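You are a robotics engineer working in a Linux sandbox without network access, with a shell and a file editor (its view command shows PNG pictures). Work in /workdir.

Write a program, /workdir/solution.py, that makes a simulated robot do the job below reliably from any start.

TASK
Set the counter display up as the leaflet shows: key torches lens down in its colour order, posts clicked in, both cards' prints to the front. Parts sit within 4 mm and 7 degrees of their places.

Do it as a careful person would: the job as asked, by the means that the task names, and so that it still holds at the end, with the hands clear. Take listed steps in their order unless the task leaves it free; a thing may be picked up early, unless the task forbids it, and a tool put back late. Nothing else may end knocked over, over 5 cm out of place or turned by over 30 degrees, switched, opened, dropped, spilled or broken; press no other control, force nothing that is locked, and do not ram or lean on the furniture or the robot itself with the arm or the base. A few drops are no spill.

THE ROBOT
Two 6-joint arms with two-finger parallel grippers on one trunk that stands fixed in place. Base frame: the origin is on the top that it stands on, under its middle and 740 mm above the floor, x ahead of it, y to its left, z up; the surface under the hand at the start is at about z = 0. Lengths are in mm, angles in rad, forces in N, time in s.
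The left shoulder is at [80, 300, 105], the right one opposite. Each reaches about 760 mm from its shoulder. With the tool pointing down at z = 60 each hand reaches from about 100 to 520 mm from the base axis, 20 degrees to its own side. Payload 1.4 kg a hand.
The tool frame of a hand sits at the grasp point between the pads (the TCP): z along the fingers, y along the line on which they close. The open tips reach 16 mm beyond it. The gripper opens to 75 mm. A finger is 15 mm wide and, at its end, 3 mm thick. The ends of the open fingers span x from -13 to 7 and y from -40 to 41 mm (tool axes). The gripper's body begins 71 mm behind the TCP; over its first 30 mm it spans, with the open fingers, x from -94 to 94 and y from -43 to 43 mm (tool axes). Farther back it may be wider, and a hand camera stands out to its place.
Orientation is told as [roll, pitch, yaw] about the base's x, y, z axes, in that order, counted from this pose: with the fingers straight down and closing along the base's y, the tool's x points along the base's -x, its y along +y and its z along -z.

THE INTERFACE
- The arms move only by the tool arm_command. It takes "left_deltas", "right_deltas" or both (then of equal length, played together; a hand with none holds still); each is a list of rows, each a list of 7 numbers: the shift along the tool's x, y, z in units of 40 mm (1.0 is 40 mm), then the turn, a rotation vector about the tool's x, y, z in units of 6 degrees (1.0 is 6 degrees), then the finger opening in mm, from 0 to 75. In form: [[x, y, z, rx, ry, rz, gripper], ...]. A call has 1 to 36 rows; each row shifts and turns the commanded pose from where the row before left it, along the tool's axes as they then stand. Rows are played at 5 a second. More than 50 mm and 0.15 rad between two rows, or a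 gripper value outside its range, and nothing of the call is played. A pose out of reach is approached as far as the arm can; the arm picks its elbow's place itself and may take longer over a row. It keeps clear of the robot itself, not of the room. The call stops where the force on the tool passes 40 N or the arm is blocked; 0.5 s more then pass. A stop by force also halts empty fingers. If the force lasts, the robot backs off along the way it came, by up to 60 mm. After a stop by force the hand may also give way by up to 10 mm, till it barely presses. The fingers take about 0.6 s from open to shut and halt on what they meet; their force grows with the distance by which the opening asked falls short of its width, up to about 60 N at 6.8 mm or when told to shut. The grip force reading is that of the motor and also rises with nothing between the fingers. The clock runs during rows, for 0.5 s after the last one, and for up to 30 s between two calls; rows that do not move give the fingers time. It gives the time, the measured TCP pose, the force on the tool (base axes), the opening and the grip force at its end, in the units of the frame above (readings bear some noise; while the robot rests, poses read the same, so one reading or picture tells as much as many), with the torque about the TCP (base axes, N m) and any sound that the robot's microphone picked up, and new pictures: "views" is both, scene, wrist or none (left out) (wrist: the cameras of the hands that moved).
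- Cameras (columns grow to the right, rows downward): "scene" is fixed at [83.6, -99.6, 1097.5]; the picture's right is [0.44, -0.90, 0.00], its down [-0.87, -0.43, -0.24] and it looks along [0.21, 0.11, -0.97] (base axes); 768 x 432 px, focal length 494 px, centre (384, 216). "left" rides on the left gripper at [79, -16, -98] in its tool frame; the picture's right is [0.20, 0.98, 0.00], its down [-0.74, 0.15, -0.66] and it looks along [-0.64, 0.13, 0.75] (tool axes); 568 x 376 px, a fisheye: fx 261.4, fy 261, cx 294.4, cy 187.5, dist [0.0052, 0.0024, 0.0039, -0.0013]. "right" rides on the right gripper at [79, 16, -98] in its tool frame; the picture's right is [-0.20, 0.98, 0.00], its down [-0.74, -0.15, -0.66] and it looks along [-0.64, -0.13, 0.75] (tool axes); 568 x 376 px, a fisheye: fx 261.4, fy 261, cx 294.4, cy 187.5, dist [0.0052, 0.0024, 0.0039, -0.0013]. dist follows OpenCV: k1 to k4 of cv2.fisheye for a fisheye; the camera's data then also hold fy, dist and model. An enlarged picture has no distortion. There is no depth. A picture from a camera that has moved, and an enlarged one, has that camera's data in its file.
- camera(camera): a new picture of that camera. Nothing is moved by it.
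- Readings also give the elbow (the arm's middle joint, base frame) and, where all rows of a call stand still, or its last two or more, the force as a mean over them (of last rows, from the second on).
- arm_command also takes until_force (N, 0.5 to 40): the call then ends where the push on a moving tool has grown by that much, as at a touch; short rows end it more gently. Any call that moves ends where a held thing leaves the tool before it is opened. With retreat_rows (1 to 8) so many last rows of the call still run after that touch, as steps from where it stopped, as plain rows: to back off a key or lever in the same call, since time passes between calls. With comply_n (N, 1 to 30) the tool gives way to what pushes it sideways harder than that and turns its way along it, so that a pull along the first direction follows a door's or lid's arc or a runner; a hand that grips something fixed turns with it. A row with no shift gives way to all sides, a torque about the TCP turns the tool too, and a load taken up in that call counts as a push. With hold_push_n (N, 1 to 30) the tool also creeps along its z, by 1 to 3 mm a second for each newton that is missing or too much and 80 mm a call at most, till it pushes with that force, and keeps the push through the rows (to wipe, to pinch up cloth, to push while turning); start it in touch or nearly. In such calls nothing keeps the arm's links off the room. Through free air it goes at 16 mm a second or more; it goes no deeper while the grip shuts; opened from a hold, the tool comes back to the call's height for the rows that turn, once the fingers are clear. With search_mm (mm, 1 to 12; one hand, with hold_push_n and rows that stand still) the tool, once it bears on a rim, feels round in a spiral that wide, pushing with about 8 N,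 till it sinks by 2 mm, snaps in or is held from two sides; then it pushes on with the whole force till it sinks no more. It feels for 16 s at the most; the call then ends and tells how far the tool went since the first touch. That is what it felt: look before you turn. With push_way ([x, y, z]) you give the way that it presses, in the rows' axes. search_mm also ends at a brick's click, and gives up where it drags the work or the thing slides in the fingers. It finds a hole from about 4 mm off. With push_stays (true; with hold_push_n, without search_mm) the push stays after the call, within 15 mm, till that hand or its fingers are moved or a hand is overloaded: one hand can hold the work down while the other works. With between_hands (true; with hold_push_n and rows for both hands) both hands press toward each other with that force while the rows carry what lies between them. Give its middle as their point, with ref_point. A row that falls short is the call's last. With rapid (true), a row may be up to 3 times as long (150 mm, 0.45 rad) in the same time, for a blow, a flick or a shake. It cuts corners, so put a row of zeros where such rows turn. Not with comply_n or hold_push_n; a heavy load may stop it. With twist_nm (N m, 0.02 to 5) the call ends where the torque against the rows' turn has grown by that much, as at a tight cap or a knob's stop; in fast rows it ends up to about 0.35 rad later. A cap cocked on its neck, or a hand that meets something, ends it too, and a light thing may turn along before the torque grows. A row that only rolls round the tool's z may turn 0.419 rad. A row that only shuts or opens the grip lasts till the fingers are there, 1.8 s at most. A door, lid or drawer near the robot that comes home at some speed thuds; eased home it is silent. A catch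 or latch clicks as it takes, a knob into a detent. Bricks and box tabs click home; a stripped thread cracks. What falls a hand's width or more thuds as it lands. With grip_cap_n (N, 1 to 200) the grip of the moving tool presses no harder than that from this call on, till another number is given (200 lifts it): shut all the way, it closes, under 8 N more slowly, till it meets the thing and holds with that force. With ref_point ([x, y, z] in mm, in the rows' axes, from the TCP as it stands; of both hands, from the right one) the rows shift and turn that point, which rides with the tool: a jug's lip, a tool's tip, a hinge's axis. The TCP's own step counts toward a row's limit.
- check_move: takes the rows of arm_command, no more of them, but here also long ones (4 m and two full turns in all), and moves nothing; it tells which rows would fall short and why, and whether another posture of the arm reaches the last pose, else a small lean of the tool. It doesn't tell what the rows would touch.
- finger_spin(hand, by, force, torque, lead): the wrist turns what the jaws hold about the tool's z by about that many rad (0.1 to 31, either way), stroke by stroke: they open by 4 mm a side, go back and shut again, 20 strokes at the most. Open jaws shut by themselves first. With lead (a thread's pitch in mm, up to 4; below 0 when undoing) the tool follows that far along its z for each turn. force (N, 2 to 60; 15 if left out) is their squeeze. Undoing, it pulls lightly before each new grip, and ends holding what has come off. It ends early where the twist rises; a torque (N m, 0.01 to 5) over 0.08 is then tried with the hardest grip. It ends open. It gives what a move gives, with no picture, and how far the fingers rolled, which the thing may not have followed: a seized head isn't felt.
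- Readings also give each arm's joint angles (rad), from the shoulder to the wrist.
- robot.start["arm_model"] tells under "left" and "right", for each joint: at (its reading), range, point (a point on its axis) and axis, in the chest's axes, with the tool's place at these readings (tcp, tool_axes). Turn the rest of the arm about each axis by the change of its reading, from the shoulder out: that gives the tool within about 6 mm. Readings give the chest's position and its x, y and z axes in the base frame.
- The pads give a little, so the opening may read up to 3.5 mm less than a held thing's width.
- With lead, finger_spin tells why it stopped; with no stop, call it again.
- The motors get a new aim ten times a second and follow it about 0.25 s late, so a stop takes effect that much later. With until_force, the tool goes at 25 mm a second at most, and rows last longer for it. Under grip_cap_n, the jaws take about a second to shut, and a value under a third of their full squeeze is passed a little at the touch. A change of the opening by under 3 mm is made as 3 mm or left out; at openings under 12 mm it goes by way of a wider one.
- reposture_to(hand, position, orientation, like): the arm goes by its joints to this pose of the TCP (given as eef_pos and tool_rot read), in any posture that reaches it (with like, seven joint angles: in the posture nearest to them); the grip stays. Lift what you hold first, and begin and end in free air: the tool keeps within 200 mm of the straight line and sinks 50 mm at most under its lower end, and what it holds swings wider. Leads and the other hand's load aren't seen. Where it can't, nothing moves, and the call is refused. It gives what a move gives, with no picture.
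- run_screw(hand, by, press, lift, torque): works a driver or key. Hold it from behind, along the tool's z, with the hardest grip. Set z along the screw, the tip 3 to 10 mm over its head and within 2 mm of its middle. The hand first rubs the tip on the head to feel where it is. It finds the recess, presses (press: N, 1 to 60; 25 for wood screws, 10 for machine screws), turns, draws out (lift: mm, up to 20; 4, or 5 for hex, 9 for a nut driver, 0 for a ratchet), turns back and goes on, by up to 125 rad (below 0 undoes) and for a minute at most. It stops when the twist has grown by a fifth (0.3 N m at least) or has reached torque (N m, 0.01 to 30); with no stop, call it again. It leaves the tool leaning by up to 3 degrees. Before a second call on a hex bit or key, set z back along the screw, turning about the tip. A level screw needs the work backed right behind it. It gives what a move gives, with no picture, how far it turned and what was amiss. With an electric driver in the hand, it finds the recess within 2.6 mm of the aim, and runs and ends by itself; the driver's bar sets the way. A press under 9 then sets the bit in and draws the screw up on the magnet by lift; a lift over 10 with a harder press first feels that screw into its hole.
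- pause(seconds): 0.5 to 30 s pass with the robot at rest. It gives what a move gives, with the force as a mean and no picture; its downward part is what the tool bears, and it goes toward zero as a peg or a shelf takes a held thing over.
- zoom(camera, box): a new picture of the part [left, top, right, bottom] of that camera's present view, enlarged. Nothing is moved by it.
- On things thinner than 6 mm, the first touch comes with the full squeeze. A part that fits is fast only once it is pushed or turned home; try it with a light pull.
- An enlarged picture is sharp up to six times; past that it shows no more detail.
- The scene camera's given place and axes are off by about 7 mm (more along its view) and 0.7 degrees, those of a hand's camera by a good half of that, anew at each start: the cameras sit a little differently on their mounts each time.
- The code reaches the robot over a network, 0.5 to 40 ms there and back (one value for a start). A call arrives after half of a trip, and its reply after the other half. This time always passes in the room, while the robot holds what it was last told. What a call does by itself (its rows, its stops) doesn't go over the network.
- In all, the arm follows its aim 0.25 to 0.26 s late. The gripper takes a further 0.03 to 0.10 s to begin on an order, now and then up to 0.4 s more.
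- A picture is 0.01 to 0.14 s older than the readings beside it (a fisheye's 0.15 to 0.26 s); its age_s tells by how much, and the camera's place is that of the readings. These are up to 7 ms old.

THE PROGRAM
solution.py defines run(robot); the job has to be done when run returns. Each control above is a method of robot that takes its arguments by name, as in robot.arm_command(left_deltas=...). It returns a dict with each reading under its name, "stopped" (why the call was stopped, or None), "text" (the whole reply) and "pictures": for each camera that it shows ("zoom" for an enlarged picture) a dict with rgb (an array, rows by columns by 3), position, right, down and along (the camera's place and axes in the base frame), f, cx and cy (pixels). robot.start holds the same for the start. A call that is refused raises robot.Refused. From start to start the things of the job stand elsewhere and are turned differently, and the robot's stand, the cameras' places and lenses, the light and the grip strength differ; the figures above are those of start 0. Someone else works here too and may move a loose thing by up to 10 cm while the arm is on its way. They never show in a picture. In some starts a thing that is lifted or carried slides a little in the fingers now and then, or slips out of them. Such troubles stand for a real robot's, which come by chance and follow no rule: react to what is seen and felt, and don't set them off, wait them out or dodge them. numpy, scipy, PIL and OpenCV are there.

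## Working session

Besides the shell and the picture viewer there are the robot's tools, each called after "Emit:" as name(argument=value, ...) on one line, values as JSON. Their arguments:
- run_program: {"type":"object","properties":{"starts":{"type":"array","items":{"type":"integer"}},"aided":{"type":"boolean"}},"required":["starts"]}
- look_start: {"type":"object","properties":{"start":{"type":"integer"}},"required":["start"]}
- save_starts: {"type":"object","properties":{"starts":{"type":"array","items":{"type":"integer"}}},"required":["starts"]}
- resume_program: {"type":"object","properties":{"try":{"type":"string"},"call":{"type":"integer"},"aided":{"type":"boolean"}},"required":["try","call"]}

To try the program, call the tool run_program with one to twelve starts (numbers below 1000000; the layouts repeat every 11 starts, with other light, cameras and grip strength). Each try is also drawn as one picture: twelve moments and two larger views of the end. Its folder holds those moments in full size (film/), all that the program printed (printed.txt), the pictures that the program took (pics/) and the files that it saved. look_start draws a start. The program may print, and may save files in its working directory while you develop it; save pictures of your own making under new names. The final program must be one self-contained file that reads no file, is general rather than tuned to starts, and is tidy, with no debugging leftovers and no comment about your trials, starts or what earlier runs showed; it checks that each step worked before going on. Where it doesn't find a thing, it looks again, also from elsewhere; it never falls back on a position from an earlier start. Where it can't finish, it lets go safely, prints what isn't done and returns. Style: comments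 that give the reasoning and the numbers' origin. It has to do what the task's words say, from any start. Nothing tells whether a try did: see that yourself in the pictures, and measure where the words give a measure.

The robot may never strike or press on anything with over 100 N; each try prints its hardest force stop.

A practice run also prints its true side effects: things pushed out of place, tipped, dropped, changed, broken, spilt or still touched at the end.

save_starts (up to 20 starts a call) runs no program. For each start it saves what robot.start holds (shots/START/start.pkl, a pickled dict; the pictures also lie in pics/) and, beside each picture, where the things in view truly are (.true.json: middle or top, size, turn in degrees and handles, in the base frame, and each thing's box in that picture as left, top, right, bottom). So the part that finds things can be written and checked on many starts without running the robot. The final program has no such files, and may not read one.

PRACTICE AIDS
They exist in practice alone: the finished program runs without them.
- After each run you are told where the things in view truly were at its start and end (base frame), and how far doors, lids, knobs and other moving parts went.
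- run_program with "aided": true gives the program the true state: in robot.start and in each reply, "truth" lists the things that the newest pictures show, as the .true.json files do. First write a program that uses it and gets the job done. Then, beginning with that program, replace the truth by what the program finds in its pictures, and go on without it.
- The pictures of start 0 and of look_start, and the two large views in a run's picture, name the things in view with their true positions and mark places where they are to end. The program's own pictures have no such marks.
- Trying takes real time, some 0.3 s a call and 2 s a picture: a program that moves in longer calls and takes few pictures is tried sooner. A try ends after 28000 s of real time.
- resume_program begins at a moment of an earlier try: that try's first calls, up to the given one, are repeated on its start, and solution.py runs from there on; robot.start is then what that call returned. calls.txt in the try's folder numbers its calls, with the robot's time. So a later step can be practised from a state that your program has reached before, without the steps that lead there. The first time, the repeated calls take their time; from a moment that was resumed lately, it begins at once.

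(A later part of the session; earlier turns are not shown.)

Emit:
run_program(starts=[53,54,55,56,57,58,59,60,61,62,63], aided=true)

```text
start 53: the program ran to its end; ended at 917 s after 617 calls; force stops 0; side effects: none; picture: runs/031_start53/film.png
truly, at the start (base frame, mm): display base middle [385.0, 217.0, 15.0], turned -85.0 degrees; low step middle [140.0, 146.0, 12.0], turned -152.0 degrees; key torch middle [380.0, 482.0, 11.0], turned 66.0 degrees; key torch middle [240.0, 392.0, 11.0], turned 104.0 degrees; key torch middle [409.0, 624.0, 11.0], turned 107.0 degrees; key torch middle [277.0, 543.0, 11.0], turned 80.0 degrees; tall step middle [239.0, -143.0, 24.0], turned -40.0 degrees; key torch middle [238.0, 472.0, 11.0], turned 96.0 degrees; key torch middle [380.0, 548.0, 11.0], turned 79.0 degrees; key torch middle [309.0, 652.0, 11.0], turned 91.0 degrees; key torch middle [363.0, 409.0, 11.0], turned 86.0 degrees; post cap middle [209.0, 313.0, 8.0], turned 92.0 degrees; post cap middle [220.0, 607.0, 8.0], turned 128.0 degrees; header card middle [521.0, -47.0, 36.0], turned -70.0 degrees; price card middle [472.0, -65.0, 23.0], turned -70.0 degrees; display post middle [437.0, 29.0, 84.0], turned -70.0 degrees
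truly, at the end (base frame, mm): display base middle [246.0, -59.0, 15.0], turned -102.0 degrees; low step middle [140.0, 146.0, 12.0], turned -152.0 degrees; key torch middle [240.0, 392.0, 11.0], turned 104.0 degrees; key torch middle [409.0, 624.0, 11.0], turned 107.0 degrees; key torch middle [277.0, 543.0, 11.0], turned 80.0 degrees; tall step middle [438.0, -228.0, 24.0], turned -71.0 degrees; key torch middle [238.0, 472.0, 11.0], turned 96.0 degrees; key torch middle [380.0, 548.0, 11.0], turned 79.0 degrees; key torch middle [309.0, 652.0, 11.0], turned 91.0 degrees; key torch middle [363.0, 409.0, 11.0], turned 86.0 degrees; post cap middle [209.0, 313.0, 8.0], turned 92.0 degrees; post cap middle [220.0, 607.0, 8.0], turned 128.0 degrees; header card middle [521.0, -47.0, 36.0], turned -70.0 degrees; price card middle [472.0, -65.0, 23.0], turned -70.0 degrees; display post middle [394.0, -44.0, 9.0], turned -91.0 degrees; display post middle [506.0, -158.0, 84.0], turned -70.0 degrees
GAVE UP the price card could not be brought to its place
exception
real 1702 s; misses 2.0/0

start 54: the program ran to its end; ended at 193 s after 109 calls; force stops 0; side effects: none; picture: runs/031_start54/film.png
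truly, at the start (base frame, mm): display base middle [340.0, -273.0, 15.0], turned 27.0 degrees; low step middle [80.0, -477.0, 12.0], turned 159.0 degrees; key torch middle [389.0, -13.0, 11.0], turned 79.0 degrees; key torch middle [265.0, -100.0, 11.0], turned 69.0 degrees; key torch middle [413.0, 156.0, 11.0], turned 100.0 degrees; key torch middle [287.0, 39.0, 11.0], turned 77.0 degrees; tall step middle [355.0, -537.0, 24.0], turned -116.0 degrees; key torch middle [269.0, -25.0, 11.0], turned 73.0 degrees; key torch middle [447.0, 64.0, 11.0], turned 77.0 degrees; key torch middle [280.0, 107.0, 11.0], turned 77.0 degrees; key torch middle [401.0, -106.0, 11.0], turned 89.0 degrees; post cap middle [151.0, 85.0, 8.0], turned 50.0 degrees; post cap middle [153.0, -76.0, 8.0], turned 133.0 degrees; header card middle [610.0, -525.0, 36.0], turned -109.0 degrees; price card middle [561.0, -508.0, 23.0], turned -109.0 degrees; display post middle [593.0, -414.0, 84.0], turned -109.0 degrees
truly, at the end (base frame, mm): display base middle [390.0, -286.0, 15.0], turned -24.0 degrees; low step middle [80.0, -477.0, 12.0], turned 159.0 degrees; key torch middle [389.0, -13.0, 11.0], turned 79.0 degrees; key torch middle [265.0, -100.0, 11.0], turned 69.0 degrees; key torch middle [413.0, 156.0, 11.0], turned 100.0 degrees; key torch middle [287.0, 39.0, 11.0], turned 77.0 degrees; tall step middle [355.0, -537.0, 24.0], turned -116.0 degrees; key torch middle [269.0, -25.0, 11.0], turned 73.0 degrees; key torch middle [447.0, 64.0, 11.0], turned 77.0 degrees; key torch middle [280.0, 107.0, 11.0], turned 77.0 degrees; key torch middle [401.0, -106.0, 11.0], turned 89.0 degrees; post cap middle [151.0, 85.0, 8.0], turned 50.0 degrees; post cap middle [153.0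, -76.0, 8.0], turned 133.0 degrees; header card middle [610.0, -525.0, 36.0], turned -109.0 degrees; price card middle [561.0, -508.0, 23.0], turned -109.0 degrees; display post middle [375.0, -211.0, 19.0], turned -28.0 degrees
GAVE UP the price card could not be brought to its place
GAVE UP the post could not be brought to its place
Not in place: low step, tall step, green torch, purple torch, red torch, yellow torch, red torch, yellow torch, green torch, purple torch, post, post, header card, cap, cap, price card
real 453 s; misses

start 55: the program ran to its end; ended at 926 s after 560 calls; force stops 0; side effects: none; picture: runs/031_start55/film.png
truly, at the start (base frame, mm): display base middle [355.0, -84.0, 15.0], turned 93.0 degrees; low step middle [602.0, -240.0, 12.0], turned 94.0 degrees; key torch middle [373.0, 182.0, 11.0], turned 66.0 degrees; key torch middle [186.0, 28.0, 11.0], turned 61.0 degrees; key torch middle [480.0, 201.0, 11.0], turned 98.0 degrees; key torch middle [259.0, 244.0, 11.0], turned 87.0 degrees; tall step middle [206.0, -347.0, 24.0], turned -81.0 degrees; key torch middle [262.0, 103.0, 11.0], turned 89.0 degrees; key torch middle [394.0, 289.0, 11.0], turned 69.0 degrees; key torch middle [233.0, 332.0, 11.0], turned 88.0 degrees; key torch middle [408.0, 95.0, 11.0], turned 95.0 degrees; post cap middle [479.0, -34.0, 8.0], turned -23.0 degrees; post cap middle [181.0, 134.0, 8.0], turned -72.0 degrees; header card middle [466.0, -356.0, 36.0], turned -82.0 degrees; price card middle [415.0, -363.0, 23.0], turned -82.0 degrees; display post middle [401.0, -264.0, 84.0], turned -82.0 degrees
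truly, at the end (base frame, mm): display base middle [305.0, -93.0, 15.0], turned 15.0 degrees; low step middle [605.0, -239.0, 12.0], turned 96.0 degrees; key torch middle [373.0, 182.0, 11.0], turned 66.0 degrees; key torch middle [186.0, 28.0, 11.0], turned 61.0 degrees; key torch middle [480.0, 201.0, 11.0], turned 98.0 degrees; key torch middle [259.0, 244.0, 11.0], turned 87.0 degrees; tall step middle [206.0, -347.0, 24.0], turned -81.0 degrees; key torch middle [262.0, 103.0, 11.0], turned 89.0 degrees; key torch middle [394.0, 289.0, 11.0], turned 69.0 degrees; key torch middle [233.0, 332.0, 11.0], turned 88.0 degrees; key torch middle [408.0, 95.0, 11.0], turned 95.0 degrees; post cap middle [479.0, -34.0, 8.0], turned -23.0 degrees; post cap middle [181.0, 134.0, 8.0], turned -72.0 degrees; header card middle [325.0, -34.0, 15.0], turned -34.0 degrees; price card middle [415.0, -363.0, 23.0], turned -82.0 degrees; display post middle [193.0, -63.0, 88.0], turned -165.0 degrees
GAVE UP the price card could not be brought to its place
exception
real 1700 s; misses 0.2/0 0.2/0 6.8/4

start 56: the program ran to its end; ended at 254 s after 182 calls; force stops 0; side effects: none; picture: runs/031_start56/film.png
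truly, at the start (base frame, mm): display base middle [362.0, -108.0, 15.0], turned 4.0 degrees; low step middle [107.0, -107.0, 12.0], turned -86.0 degrees; key torch middle [478.0, 150.0, 11.0], turned 90.0 degrees; key torch middle [186.0, 78.0, 11.0], turned 93.0 degrees; key torch middle [406.0, 331.0, 11.0], turned 71.0 degrees; key torch middle [195.0, 231.0, 11.0], turned 60.0 degrees; tall step middle [220.0, -460.0, 24.0], turned -103.0 degrees; key torch middle [290.0, 183.0, 11.0], turned 69.0 degrees; key torch middle [414.0, 254.0, 11.0], turned 75.0 degrees; key torch middle [299.0, 342.0, 11.0], turned 35.0 degrees; key torch middle [485.0, 37.0, 11.0], turned 107.0 degrees; post cap middle [480.0, 284.0, 8.0], turned 47.0 degrees; post cap middle [311.0, 57.0, 8.0], turned -121.0 degrees; header card middle [586.0, -257.0, 36.0], turned -92.0 degrees; price card middle [534.0, -256.0, 23.0], turned -92.0 degrees; display post middle [537.0, -156.0, 84.0], turned -92.0 degrees
truly, at the end (base frame, mm): display base middle [329.0, -138.0, 15.0], turned 6.0 degrees; low step middle [107.0, -107.0, 12.0], turned -86.0 degrees; key torch middle [478.0, 150.0, 11.0], turned 90.0 degrees; key torch middle [186.0, 78.0, 11.0], turned 93.0 degrees; key torch middle [406.0, 331.0, 11.0], turned 71.0 degrees; key torch middle [195.0, 231.0, 11.0], turned 60.0 degrees; tall step middle [220.0, -460.0, 24.0], turned -103.0 degrees; key torch middle [290.0, 183.0, 11.0], turned 69.0 degrees; key torch middle [414.0, 254.0, 11.0], turned 75.0 degrees; key torch middle [299.0, 342.0, 11.0], turned 35.0 degrees; key torch middle [485.0, 37.0, 11.0], turned 107.0 degrees; post cap middle [480.0, 284.0, 8.0], turned 47.0 degrees; post cap middle [311.0, 57.0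, 8.0], turned -121.0 degrees; header card middle [492.0, -230.0, 20.0], turned -40.0 degrees; price card middle [481.0, -363.0, 23.0], turned -79.0 degrees; display post middle [223.0, -89.0, 88.0], turned 6.0 degrees
GAVE UP the price card could not be brought to its place
GAVE UP the header card could not be brought to its place
Stopped: the rack is not back in its place.
Not in place: low step, tall step, green torch, purple torch, red torch, yellow torch, red torch, yellow torch, green torch, purple torch, header card, cap, cap, price card
real 489 s; misses 0.0/0 0.0/0

start 57: the program ran to its end; ended at 197 s after 113 calls; force stops 0; side effects: none; picture: runs/031_start57/film.png
truly, at the start (base frame, mm): display base middle [269.0, -273.0, 15.0], turned -12.0 degrees; low step middle [99.0, -493.0, 12.0], turned -46.0 degrees; key torch middle [418.0, -14.0, 11.0], turned 77.0 degrees; key torch middle [280.0, -130.0, 11.0], turned 101.0 degrees; key torch middle [384.0, 110.0, 11.0], turned 71.0 degrees; key torch middle [254.0, 39.0, 11.0], turned 77.0 degrees; tall step middle [432.0, -525.0, 24.0], turned -66.0 degrees; key torch middle [157.0, -66.0, 11.0], turned 98.0 degrees; key torch middle [407.0, 47.0, 11.0], turned 81.0 degrees; key torch middle [206.0, 118.0, 11.0], turned 95.0 degrees; key torch middle [385.0, -117.0, 11.0], turned 108.0 degrees; post cap middle [301.0, 196.0, 8.0], turned 16.0 degrees; post cap middle [452.0, 111.0, 8.0], turned 66.0 degrees; header card middle [581.0, -475.0, 36.0], turned -93.0 degrees; price card middle [529.0, -472.0, 23.0], turned -93.0 degrees; display post middle [534.0, -372.0, 84.0], turned -93.0 degrees
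truly, at the end (base frame, mm): display base middle [324.0, -296.0, 15.0], turned -7.0 degrees; low step middle [99.0, -493.0, 12.0], turned -46.0 degrees; key torch middle [418.0, -14.0, 11.0], turned 77.0 degrees; key torch middle [284.0, -119.0, 11.0], turned 87.0 degrees; key torch middle [384.0, 110.0, 11.0], turned 71.0 degrees; key torch middle [254.0, 39.0, 11.0], turned 77.0 degrees; tall step middle [432.0, -525.0, 24.0], turned -66.0 degrees; key torch middle [157.0, -66.0, 11.0], turned 98.0 degrees; key torch middle [407.0, 47.0, 11.0], turned 81.0 degrees; key torch middle [206.0, 118.0, 11.0], turned 95.0 degrees; key torch middle [385.0, -117.0, 11.0], turned 108.0 degrees; post cap middle [301.0, 196.0, 8.0], turned 16.0 degrees; post cap middle [452.0, 111.0, 8.0], turned 66.0 degrees; header card middle [581.0, -475.0, 36.0], turned -93.0 degrees; price card middle [529.0, -472.0, 23.0], turned -93.0 degrees; display post middle [289.0, -207.0, 9.0], turned -9.0 degrees
GAVE UP the price card could not be brought to its place
GAVE UP the post could not be brought to its place
Not in place: low step, tall step, green torch, purple torch, red torch, yellow torch, red torch, yellow torch, green torch, purple torch, post, post, header card, cap, cap, price card
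real 460 s; misses

start 58: the program ran to its end; ended at 1187 s after 807 calls; force stops 0; side effects: cd post0 is still touched; picture: runs/031_start58/film.png
truly, at the start (base frame, mm): display base middle [278.0, -273.0, 15.0], turned -54.0 degrees; low step middle [569.0, -508.0, 12.0], turned 91.0 degrees; key torch middle [384.0, -24.0, 11.0], turned 74.0 degrees; key torch middle [284.0, -87.0, 11.0], turned 84.0 degrees; key torch middle [469.0, 136.0, 11.0], turned 32.0 degrees; key torch middle [164.0, 26.0, 11.0], turned 69.0 degrees; tall step middle [171.0, -471.0, 24.0], turned -178.0 degrees; key torch middle [283.0, 18.0, 11.0], turned 61.0 degrees; key torch middle [469.0, -29.0, 11.0], turned 89.0 degrees; key torch middle [335.0, 132.0, 11.0], turned 47.0 degrees; key torch middle [406.0, -95.0, 11.0], turned 84.0 degrees; post cap middle [100.0, -105.0, 8.0], turned 120.0 degrees; post cap middle [483.0, -137.0, 8.0], turned -82.0 degrees; header card middle [463.0, -568.0, 36.0], turned -94.0 degrees; price card middle [411.0, -564.0, 23.0], turned -94.0 degrees; display post middle [418.0, -465.0, 84.0], turned -94.0 degrees
truly, at the end (base frame, mm): display base middle [336.0, -271.0, 15.0], turned -18.0 degrees; low step middle [569.0, -508.0, 12.0], turned 91.0 degrees; key torch middle [384.0, -24.0, 11.0], turned 74.0 degrees; key torch middle [284.0, -87.0, 11.0], turned 84.0 degrees; key torch middle [469.0, 136.0, 11.0], turned 32.0 degrees; key torch middle [164.0, 26.0, 11.0], turned 69.0 degrees; tall step middle [171.0, -471.0, 24.0], turned -178.0 degrees; key torch middle [283.0, 18.0, 11.0], turned 61.0 degrees; key torch middle [469.0, -29.0, 11.0], turned 89.0 degrees; key torch middle [335.0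, 132.0, 11.0], turned 47.0 degrees; key torch middle [406.0, -95.0, 11.0], turned 84.0 degrees; post cap middle [100.0, -105.0, 8.0], turned 120.0 degrees; post cap middle [483.0, -137.0, 8.0], turned -82.0 degrees; header card middle [463.0, -568.0, 36.0], turned -94.0 degrees; price card middle [411.0, -564.0, 23.0], turned -94.0 degrees; display post middle [258.0, -185.0, 147.0], turned -17.0 degrees
GAVE UP the price card could not be brought to its place
exception
real 1701 s; misses

start 59: the program ran to its end; ended at 961 s after 649 calls; force stops 0; side effects: none; picture: runs/031_start59/film.png
truly, at the start (base frame, mm): display base middle [182.0, 107.0, 15.0], turned 83.0 degrees; low step middle [261.0, -107.0, 12.0], turned -20.0 degrees; key torch middle [406.0, 386.0, 11.0], turned 75.0 degrees; key torch middle [382.0, 200.0, 11.0], turned 82.0 degrees; key torch middle [401.0, 516.0, 11.0], turned 63.0 degrees; key torch middle [194.0, 345.0, 11.0], turned 71.0 degrees; tall step middle [398.0, 60.0, 24.0], turned -158.0 degrees; key torch middle [287.0, 396.0, 11.0], turned 92.0 degrees; key torch middle [385.0, 448.0, 11.0], turned 81.0 degrees; key torch middle [206.0, 487.0, 11.0], turned 75.0 degrees; key torch middle [403.0, 316.0, 11.0], turned 59.0 degrees; post cap middle [572.0, 38.0, 8.0], turned 120.0 degrees; post cap middle [233.0, 570.0, 8.0], turned 64.0 degrees; header card middle [489.0, -168.0, 36.0], turned -90.0 degrees; price card middle [437.0, -169.0, 23.0], turned -90.0 degrees; display post middle [437.0, -69.0, 84.0], turned -90.0 degrees
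truly, at the end (base frame, mm): display base middle [222.0, -15.0, 15.0], turned -95.0 degrees; low step middle [377.0, 617.0, 12.0], turned -10.0 degrees; key torch middle [406.0, 386.0, 11.0], turned 75.0 degrees; key torch middle [382.0, 200.0, 11.0], turned 82.0 degrees; key torch middle [401.0, 516.0, 11.0], turned 63.0 degrees; key torch middle [194.0, 345.0, 11.0], turned 71.0 degrees; tall step middle [275.0, -293.0, 24.0], turned -138.0 degrees; key torch middle [287.0, 396.0, 11.0], turned 92.0 degrees; key torch middle [385.0, 448.0, 11.0], turned 81.0 degrees; key torch middle [206.0, 487.0, 11.0], turned 75.0 degrees; key torch middle [403.0, 316.0, 11.0], turned 59.0 degrees; post cap middle [572.0, 38.0, 8.0], turned 120.0 degrees; post cap middle [233.0, 570.0, 8.0], turned 64.0 degrees; header card middle [366.0, -20.0, 36.0], turned -94.0 degrees; price card middle [317.0, -17.0, 23.0], turned -94.0 degrees; display post middle [322.0, 82.0, 84.0], turned -94.0 degrees
GAVE UP the price card could not be brought to its place
exception
real 1702 s; misses 2.0/1

start 60: the program ran to its end; ended at 464 s after 287 calls; force stops 0; side effects: none; picture: runs/031_start60/film.png
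truly, at the start (base frame, mm): display base middle [261.0, -278.0, 15.0], turned -126.0 degrees; low step middle [145.0, -503.0, 12.0], turned -33.0 degrees; key torch middle [413.0, -17.0, 11.0], turned 75.0 degrees; key torch middle [303.0, -100.0, 11.0], turned 79.0 degrees; key torch middle [411.0, 154.0, 11.0], turned 48.0 degrees; key torch middle [285.0, 48.0, 11.0], turned 81.0 degrees; tall step middle [347.0, -541.0, 24.0], turned -97.0 degrees; key torch middle [291.0, -27.0, 11.0], turned 76.0 degrees; key torch middle [372.0, 81.0, 11.0], turned 79.0 degrees; key torch middle [187.0, 67.0, 11.0], turned 61.0 degrees; key torch middle [399.0, -101.0, 11.0], turned 74.0 degrees; post cap middle [440.0, -253.0, 8.0], turned -86.0 degrees; post cap middle [122.0, -89.0, 8.0], turned 95.0 degrees; header card middle [534.0, -541.0, 36.0], turned -61.0 degrees; price card middle [488.0, -566.0, 23.0], turned -61.0 degrees; display post middle [440.0, -478.0, 84.0], turned -61.0 degrees
truly, at the end (base frame, mm): display base middle [326.0, -295.0, 15.0], turned -162.0 degrees; low step middle [145.0, -503.0, 12.0], turned -33.0 degrees; key torch middle [413.0, -17.0, 11.0], turned 75.0 degrees; key torch middle [303.0, -100.0, 11.0], turned 79.0 degrees; key torch middle [411.0, 154.0, 11.0], turned 48.0 degrees; key torch middle [285.0, 48.0, 11.0], turned 81.0 degrees; tall step middle [347.0, -541.0, 24.0], turned -97.0 degrees; key torch middle [288.0, -30.0, 11.0], turned 64.0 degrees; key torch middle [372.0, 81.0, 11.0], turned 79.0 degrees; key torch middle [187.0, 67.0, 11.0], turned 61.0 degrees; key torch middle [399.0, -101.0, 11.0], turned 74.0 degrees; post cap middle [193.0, -73.0, 8.0], turned -88.0 degrees; post cap middle [122.0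, -89.0, 8.0], turned 95.0 degrees; header card middle [344.0, -352.0, 125.0], turned -162.0 degrees; price card middle [488.0, -566.0, 23.0], turned -61.0 degrees; display post middle [439.0, -320.0, 88.0], turned 18.0 degrees
GAVE UP the price card could not be brought to its place
Not in place: low step, tall step, green torch, purple torch, red torch, yellow torch, red torch, yellow torch, green torch, purple torch, cap, cap, price card
real 746 s; misses 0.0/0 0.1/0 0.6/0

start 61: the program ran to its end; ended at 925 s after 453 calls; force stops 0; side effects: none; picture: runs/031_start61/film.png
truly, at the start (base frame, mm): display base middle [358.0, -270.0, 15.0], turned 164.0 degrees; low step middle [138.0, -498.0, 12.0], turned 130.0 degrees; key torch middle [369.0, -13.0, 11.0], turned 83.0 degrees; key torch middle [281.0, -110.0, 11.0], turned 71.0 degrees; key torch middle [408.0, 148.0, 11.0], turned 96.0 degrees; key torch middle [225.0, 41.0, 11.0], turned 81.0 degrees; tall step middle [349.0, -521.0, 24.0], turned 68.0 degrees; key torch middle [264.0, -33.0, 11.0], turned 84.0 degrees; key torch middle [468.0, 13.0, 11.0], turned 98.0 degrees; key torch middle [337.0, 68.0, 11.0], turned 74.0 degrees; key torch middle [385.0, -118.0, 11.0], turned 102.0 degrees; post cap middle [129.0, -225.0, 8.0], turned 156.0 degrees; post cap middle [383.0, 246.0, 8.0], turned 77.0 degrees; header card middle [539.0, -538.0, 36.0], turned -103.0 degrees; price card middle [489.0, -526.0, 23.0], turned -103.0 degrees; display post middle [512.0, -429.0, 84.0], turned -103.0 degrees
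truly, at the end (base frame, mm): display base middle [339.0, -300.0, 15.0], turned -160.0 degrees; low step middle [138.0, -498.0, 12.0], turned 130.0 degrees; key torch middle [369.0, -13.0, 11.0], turned 83.0 degrees; key torch middle [281.0, -110.0, 11.0], turned 71.0 degrees; key torch middle [408.0, 148.0, 11.0], turned 96.0 degrees; key torch middle [225.0, 41.0, 11.0], turned 81.0 degrees; tall step middle [349.0, -521.0, 24.0], turned 68.0 degrees; key torch middle [264.0, -33.0, 11.0], turned 84.0 degrees; key torch middle [468.0, 13.0, 11.0], turned 98.0 degrees; key torch middle [337.0, 68.0, 11.0], turned 74.0 degrees; key torch middle [385.0, -118.0, 11.0], turned 102.0 degrees; post cap middle [129.0, -225.0, 8.0], turned 156.0 degrees; post cap middle [383.0, 246.0, 8.0], turned 77.0 degrees; header card middle [370.0, -369.0, 28.0], turned -162.0 degrees; price card middle [508.0, -490.0, 23.0], turned -141.0 degrees; display post middle [453.0, -321.0, 88.0], turned -160.0 degrees
GAVE UP the price card could not be brought to its place
exception
real 1707 s; misses 0.2/0 0.3/0 29.7/5

start 62: the program ran to its end; ended at 451 s after 291 calls; force stops 0; side effects: none; picture: runs/031_start62/film.png
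truly, at the start (base frame, mm): display base middle [270.0, -238.0, 15.0], turned -92.0 degrees; low step middle [29.0, -484.0, 12.0], turned -54.0 degrees; key torch middle [421.0, -8.0, 11.0], turned 89.0 degrees; key torch middle [123.0, -103.0, 11.0], turned 96.0 degrees; key torch middle [422.0, 186.0, 11.0], turned 89.0 degrees; key torch middle [127.0, 22.0, 11.0], turned 112.0 degrees; tall step middle [275.0, -489.0, 24.0], turned -68.0 degrees; key torch middle [240.0, 1.0, 11.0], turned 89.0 degrees; key torch middle [328.0, 139.0, 11.0], turned 46.0 degrees; key torch middle [165.0, 196.0, 11.0], turned 96.0 degrees; key torch middle [327.0, -55.0, 11.0], turned 54.0 degrees; post cap middle [437.0, 74.0, 8.0], turned 68.0 degrees; post cap middle [451.0, -163.0, 8.0], turned 35.0 degrees; header card middle [480.0, -438.0, 36.0], turned -116.0 degrees; price card middle [434.0, -415.0, 23.0], turned -116.0 degrees; display post middle [478.0, -325.0, 84.0], turned -116.0 degrees
truly, at the end (base frame, mm): display base middle [300.0, -269.0, 15.0], turned -19.0 degrees; low step middle [29.0, -484.0, 12.0], turned -54.0 degrees; key torch middle [421.0, -8.0, 11.0], turned 89.0 degrees; key torch middle [123.0, -103.0, 11.0], turned 96.0 degrees; key torch middle [422.0, 186.0, 11.0], turned 89.0 degrees; key torch middle [127.0, 22.0, 11.0], turned 112.0 degrees; tall step middle [275.0, -489.0, 24.0], turned -68.0 degrees; key torch middle [240.0, 1.0, 11.0], turned 89.0 degrees; key torch middle [328.0, 139.0, 11.0], turned 46.0 degrees; key torch middle [327.0, -55.0, 11.0], turned 54.0 degrees; post cap middle [437.0, 74.0, 8.0], turned 68.0 degrees; post cap middle [451.0, -163.0, 8.0], turned 35.0 degrees; header card middle [482.0, -354.0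, 28.0], turned -78.0 degrees; price card middle [449.0, -447.0, 23.0], turned -97.0 degrees; display post middle [224.0, -180.0, 88.0], turned -19.0 degrees; display post middle [413.0, -245.0, 88.0], turned 161.0 degrees
GAVE UP the price card could not be brought to its place
GAVE UP the header card could not be brought to its place
Stopped: the rack is not back in its place.
Not in place: low step, tall step, green torch, purple torch, red torch, yellow torch, red torch, yellow torch, green torch, purple torch, header card, cap, cap, price card
real 833 s; misses 0.1/0 0.1/0

start 63: the program ran to its end; ended at 1097 s after 760 calls; force stops 0; side effects: none; picture: runs/031_start63/film.png
truly, at the start (base frame, mm): display base middle [288.0, -79.0, 15.0], turned 169.0 degrees; low step middle [171.0, -371.0, 12.0], turned -87.0 degrees; key torch middle [361.0, 180.0, 11.0], turned 81.0 degrees; key torch middle [122.0, 70.0, 11.0], turned 46.0 degrees; key torch middle [324.0, 327.0, 11.0], turned 65.0 degrees; key torch middle [163.0, 242.0, 11.0], turned 75.0 degrees; tall step middle [244.0, -401.0, 24.0], turned 88.0 degrees; key torch middle [229.0, 96.0, 11.0], turned 97.0 degrees; key torch middle [443.0, 155.0, 11.0], turned 82.0 degrees; key torch middle [226.0, 346.0, 11.0], turned 59.0 degrees; key torch middle [318.0, 58.0, 11.0], turned 95.0 degrees; post cap middle [384.0, 255.0, 8.0], turned 169.0 degrees; post cap middle [426.0, 62.0, 8.0], turned 149.0 degrees; header card middle [421.0, -399.0, 36.0], turned -114.0 degrees; price card middle [373.0, -378.0, 23.0], turned -114.0 degrees; display post middle [414.0, -286.0, 84.0], turned -114.0 degrees
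truly, at the end (base frame, mm): display base middle [344.0, -140.0, 15.0], turned -133.0 degrees; low step middle [171.0, -371.0, 12.0], turned -87.0 degrees; key torch middle [361.0, 180.0, 11.0], turned 81.0 degrees; key torch middle [122.0, 70.0, 11.0], turned 46.0 degrees; key torch middle [324.0, 327.0, 11.0], turned 65.0 degrees; key torch middle [163.0, 242.0, 11.0], turned 75.0 degrees; tall step middle [244.0, -401.0, 24.0], turned 88.0 degrees; key torch middle [229.0, 96.0, 11.0], turned 97.0 degrees; key torch middle [443.0, 155.0, 11.0], turned 82.0 degrees; key torch middle [226.0, 346.0, 11.0], turned 59.0 degrees; key torch middle [318.0, 58.0, 11.0], turned 96.0 degrees; post cap middle [384.0, 255.0, 8.0], turned 169.0 degrees; post cap middle [426.0, 62.0, 8.0], turned 149.0 degrees; header card middle [430.0, -386.0, 36.0], turned -114.0 degrees; price card middle [382.0, -365.0, 23.0], turned -114.0 degrees; display post middle [455.0, -107.0, 88.0], turned -133.0 degrees
GAVE UP the price card could not be brought to its place
exception
real 1700 s; misses 0.0/0
```

```bash
cd /workdir && for s in 53 54 55 56 57 58 59 60 61 62 63; do echo "=== $s"; grep -E "DROP|SAY|PLAN|DONE| rec .*(post|header).*True|> lose|lower False|> press_anew" runs/031_start$s/log.txt | grep -v "price card" | sed -E 's/^\[([0-9]+) c[0-9]+ [0-9]+s\]/\1/' | cut -c1-130 | awk '{k=$0; sub(/^[0-9]+ /,"",k); if(k!=p) print; p=k}' | head -22; done
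```

```text
=== 53
65 PLAN post left take cost 3.9 at (430 32 6 | -0 0 -70) (-6 0 143 | 180 36 180)
68 PLAN post left set in cost 2.0 at (430 32 37 | -1 0 -70) 
70 DROP post (319 29 40 | 0 -0 -102)
70 SAY the post has left the left hand; trying again
72 > lose base
98 > press_anew post
101 > lose base
101 SAY the base is not where it was; trying again
153 > press_anew post
156 > lose base
156 SAY the base is not where it was; trying again
199 > press_anew post
202 > lose base
202 SAY the base is not where it was; trying again
297 SAY not found: base, base; trying again
389 > press_anew post
391 > lose base
391 SAY the base is not where it was; trying again
470 > press_anew post
473 > lose base
473 SAY the base is not where it was; trying again
    _br(s,thing,seat);d,a=seat.miss(thing);note('DONE',thing.name,'miss %.1f %.1f'%(d,a/DEG),versus(thing))
=== 54
51 SAY no way to move the rack; trying again
51 PLAN post right take cost 5.7 at (587 -422 6 | -0 -0 -109) (0 -6 141 | 180 48 -90)
54 PLAN post right set in cost 3.3 at (584 -423 43 | -0 0 -109) 
54 DROP post (355 -229 71 | -3 0 -35)
54 SAY the post has left the right hand; trying again
54 > lose post
56   rec scene post [ 375. -223.    9.] True match 0.97 colour 0.93 (335 -288 31 | 101 2 151)
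58 SAY no grasp brings the post to its place; trying again
=== 55
60 PLAN post right take cost 0.7 at (393 -276 6 | 0 -0 -83) (0 -5 144 | 180 24 -90)
63 PLAN post right set in cost 0.1 at (392 -276 26 | 1 -0 -82) 
63 DROP post (374 -249 41 | -0 -4 -65)
63 SAY the post has left the right hand; trying again
63 > lose post
65   rec scene post [ 451. -162.    9.] True match 0.88 colour 0.92 (436 -235 9 | 20 90 99)
67 PLAN post right take cost 10.3 at (436 -235 9 | 20 90 99) (-12 0 85 | -0 90 0)
70 PLAN post right hand over cost 7.6 at (434 -237 37 | 130 89 -152) 
74 PLAN post left set in cost 2.8 at (278 -44 52 | 3 29 103) 
82 DONE post miss 0.0 0.1 vs truth [-6.9 -8.9 -0.5] yaw 179.1 tilt 0
82 PLAN post right take cost 2.8 at (418 -475 6 | 1 -0 -83) (-5 0 144 | 180 24 180)
85 PLAN post right set in cost 2.0 at (414 -474 40 | 0 -0 -83) 
85 DROP post (599 -321 107 | 9 -20 -45)
85 SAY the post has left the right hand; trying again
85 > lose post
87   rec scene post [ 519. -289.    9.] True match 0.95 colour 0.90 (537 -361 7 | 90 0 -167)
89 PLAN post right take cost 10.0 at (537 -361 7 | 90 0 -167) (0 11 90 | 180 -66 -90)
92 PLAN post right set in cost 4.4 at (535 -359 35 | 90 -0 -168) 
100 DONE post miss 0.0 0.1 vs truth [186.1  41.3  -0.5] yaw 179.2 tilt 0
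100 PLAN header card right take cost 0.2 at (456 -370 6 | 0 -0 -83) (-6 0 62 | 180 30 180)
103 PLAN header card right set in cost 0.1 at (454 -368 32 | 0 0 -83) 
103 DROP header card (283 -46 204 | -0 0 14)
=== 56
48 SAY no way to move the rack; trying again
48 PLAN post right take cost 3.9 at (539 -161 6 | -0 -0 -92) (0 -6 143 | 180 36 -90)
51 PLAN post right set in cost 2.0 at (537 -163 37 | 0 -0 -91) 
58 DONE post miss 0.0 0.0 vs truth [ 3.1 -3.7 -0.5] yaw -0.5 tilt 0
58 PLAN post right take cost 5.1 at (532 -361 6 | 0 -0 -92) (0 -6 141 | 180 48 -90)
61 PLAN post right set in cost 2.7 at (529 -359 40 | -1 0 -92) 
68 DONE post miss 0.0 0.0 vs truth [202.4  15.   -0.5] yaw -0.6 tilt 0
71 PLAN header card right take cost 0.6 at (534 -357 6 | 0 -0 -79) (-7 0 61 | 180 40 180)
74 PLAN header card right set in cost 0.0 at (532 -356 34 | -0 0 -79) 
74 DROP header card (460 -164 154 | 4 1 -35)
74 SAY the header card has left the right hand; trying again
74 > lose header card
76   rec scene header card [ 505. -241.    2.] True match 0.98 colour 0.99 (512 -214 22 | 89 -1 -40)
78 SAY no grasp brings the header card to its place; trying again
78 SAY no way to move the rack; trying again
=== 57
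61 SAY no way to move the rack; trying again
61 PLAN post right take cost 8.8 at (530 -369 6 | -0 -0 -92) (0 -9 94 | 180 45 -90)
64 PLAN post right set in cost 2.4 at (530 -367 36 | -3 1 -91) 
64 DROP post (348 -213 96 | -2 4 -25)
64 SAY the post has left the right hand; trying again
64 > lose post
66   rec scene post [ 283. -204.    9.] True match 0.92 colour 0.95 (363 -214 9 | 25 90 -162)
68 SAY no grasp brings the post to its place; trying again
=== 58
51 PLAN post right take cost 0.1 at (416 -468 6 | -0 -0 -94) (0 -5 144 | 180 24 -90)
54 PLAN post right set in cost 0.0 at (416 -469 39 | 0 -1 -94) 
54 DROP post (417 -452 43 | 0 -1 -90)
54 SAY the post has left the right hand; trying again
54 > lose post
129 SAY not found: post; trying again
599   rec right post [ 414. -471.   78.] True match 0.92 colour 0.79 (418 -465 0 | 0 -0 87)
599 PLAN post right take cost 6.3 at (418 -465 0 | 0 -0 87) (0 5 144 | 180 24 90)
602 PLAN post right set in cost 1.6 at (409 -465 31 | 2 -0 84) 
    _br(s,thing,seat);d,a=seat.miss(thing);note('DONE',thing.name,'miss %.1f %.1f'%(d,a/DEG),versus(thing))
=== 59
72 SAY no free way for the left arm; trying again
85 PLAN post left take cost 5.1 at (429 -66 6 | -0 -0 -89) (-6 0 141 | 180 48 180)
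87 DROP post (428 -67 34 | -0 -0 -89)
87 DROP did not leave
88 PLAN post left set in cost 2.7 at (428 -68 39 | -0 -0 -89) 
92 SAY the post has left the left hand; trying again
92 > press_anew post
96 > lose base
96 SAY the base is not where it was; trying again
166 > press_anew post
167 > lose base
167 SAY the base is not where it was; trying again
237 SAY not found: base, base; trying again
268 > press_anew post
269 > lose base
269 SAY the base is not where it was; trying again
279 > press_anew post
280 > lose base
280 SAY the base is not where it was; trying again
348 SAY not found: base, base; trying again
    _br(s,thing,seat);d,a=seat.miss(thing);note('DONE',thing.name,'miss %.1f %.1f'%(d,a/DEG),versus(thing))
=== 60
62 SAY no way to move the rack; trying again
62 PLAN post right take cost 2.1 at (441 -474 6 | -0 -0 -61) (-5 0 144 | 180 24 180)
65 PLAN post right set in cost 2.0 at (439 -473 39 | -0 -0 -61) 
72 DONE post miss 0.0 0.0 vs truth [ 0.2  3.2 -0.5] yaw 179.7 tilt 0
72 PLAN post right take cost 6.0 at (533 -650 6 | -0 -0 -62) (-7 0 140 | 180 60 180)
74 PLAN post right set in cost 2.8 at (531 -649 37 | -1 1 -61) 
74 DROP post (367 -580 190 | -31 3 14)
74 SAY the post has left the right hand; trying again
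74 > lose post
77   rec scene post [ 439. -644.    9.] True match 0.86 colour 0.60 (387 -592 7 | 90 0 44)
79 PLAN post right take cost 26.1 at (387 -592 7 | 90 0 44) (0 11 80 | 0 66 -90)
82 PLAN post right lay down cost 20.1 at (384 -589 34 | 91 0 43) 
84 PLAN post left take cost 8.4 at (97 102 7 | 90 0 135) (0 12 85 | 90 -90 0)
87 PLAN post left hand over cost 4.6 at (96 102 34 | 90 -0 136) 
91 PLAN post right set in cost 0.4 at (260 87 24 | 29 -4 -26) 
99 DONE post miss 0.1 0.2 vs truth [-189.4  -57.5   -0.5] yaw 179.9 tilt 0
99 SAY no way to move the rack; trying again
99 PLAN header card right take cost 12.6 at (532 -537 6 | 0 0 -61) (-49 0 62 | 180 30 180)
102 PLAN header card right hand over cost 8.4 at (531 -534 30 | -0 0 -61) 
106 PLAN header card left set in cost 0.0 at (337 -91 83 | -89 47 69) 
113 DONE header card miss 0.6 0.3 vs truth [1.  4.8 0. ] yaw 0.0 tilt 0
=== 61
67 SAY no way to move the rack; trying again
67 PLAN post right take cost 4.0 at (504 -430 6 | -0 -0 -103) (0 -6 143 | 180 36 -90)
70 PLAN post right set in cost 2.1 at (498 -428 38 | -2 0 -104) 
75 DROP post (446 -324 23 | 0 0 -160)
75 DROP did not leave
75 < lower False
81 DONE post miss 0.0 0.1 vs truth [-7.4 -2.7 -0.5] yaw 0.1 tilt 0
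81 PLAN post right take cost 3.8 at (457 -625 6 | -0 -0 -103) (0 -6 143 | 180 36 -90)
84 PLAN post right set in cost 1.3 at (454 -623 39 | -1 1 -103) 
91 DONE post miss 0.0 0.0 vs truth [-195.4  -71.    -0.5] yaw -0.1 tilt 0
94 PLAN header card right take cost 1.1 at (533 -533 6 | 0 -0 -141) (8 0 60 | 180 50 0)
97 PLAN header card right set in cost 0.0 at (531 -532 32 | -0 -0 -141) 
97 DROP header card (349 -357 206 | -0 -0 -160)
97 SAY the header card has left the right hand; trying again
100 > lose base
104 PLAN header card right take cost 2.8 at (351 -357 67 | -1 4 -159) (6 0 62 | 180 30 0)
107 > lose base
107 SAY the base is not where it was; trying again
212 SAY not found: base, base; trying again
    _br(s,thing,seat);d,a=seat.miss(thing);note('DONE',thing.name,'miss %.1f %.1f'%(d,a/DEG),versus(thing))
=== 62
63 SAY no way to move the rack; trying again
63 PLAN post right take cost 0.8 at (472 -326 6 | -0 -0 -116) (0 -5 144 | 180 24 -90)
66 PLAN post right set in cost 0.7 at (471 -326 38 | -0 -0 -116) 
66 DROP post (365 -238 69 | -3 -1 -75)
66 SAY the post has left the right hand; trying again
66 > lose post
68   rec scene post [ 303. -266.    9.] True match 0.92 colour 0.95 (369 -283 23 | 31 89 -171)
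70 PLAN post right take cost 7.5 at (369 -283 23 | 31 89 -171) (-10 0 92 | 180 -54 0)
73 PLAN post right set in cost 3.2 at (374 -292 38 | 74 89 -129) 
81 DONE post miss 0.1 0.1 vs truth [-2.1 -1.4 -0.5] yaw -0.4 tilt 0
81 PLAN post right take cost 1.2 at (385 -506 6 | 0 -0 -116) (0 -5 144 | 180 24 -90)
84 PLAN post right set in cost 1.4 at (383 -503 37 | -1 1 -116) 
84 DROP post (395 -470 52 | -1 -2 -95)
84 DROP did not leave
87 SAY the post can't be made out in the hand; trying again
87 PLAN post right set in cost 7.8 at (413 -250 37 | -0 -0 -20) 
90 SAY the right arm cannot reach a pose; trying again
90 PLAN post right hand over cost 11.9 at (427 -259 38 | -1 -10 -13) 
94 PLAN post left hand over cost 6.0 at (352 83 127 | 12 45 -97) 
98 PLAN post right set in cost 1.2 at (251 116 19 | 6 53 -110) 
105 DONE post miss 0.1 0.1 vs truth [186.7 -66.9  -0.5] yaw -0.2 tilt 0
108 PLAN header card right take cost 1.1 at (496 -456 6 | 0 0 -98) (-7 0 61 | 180 40 180)
=== 63
71 PLAN post right take cost 3.2 at (405 -290 6 | -0 -0 -114) (5 0 144 | 180 24 0)
74 PLAN post right set in cost 2.0 at (405 -288 40 | 0 1 -114) 
81 DONE post miss 0.0 0.0 vs truth [-8.1 -3.1 -0.5] yaw -0.0 tilt 0
81 PLAN post right take cost 0.1 at (323 -472 6 | -0 -0 -114) (0 -5 144 | 180 24 -90)
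83 DROP post (322 -475 33 | 0 -0 -114)
83 DROP did not leave
84 PLAN post right set in cost 1.3 at (328 -475 17 | 5 1 -117) 
84 SAY the post has left the right hand; trying again
84 > lose post
147   rec left post [ 300. -400.   78.] True match 0.73 colour 0.53 (282 -339 0 | 0 0 16)
147 PLAN post right take cost 1.0 at (282 -339 0 | 0 0 16) (-4 0 145 | 180 12 180)
148 > lose post
148 SAY the post is not where it was; trying again
232 SAY not found: post; trying again
    _br(s,thing,seat);d,a=seat.miss(thing);note('DONE',thing.name,'miss %.1f %.1f'%(d,a/DEG),versus(thing))
```

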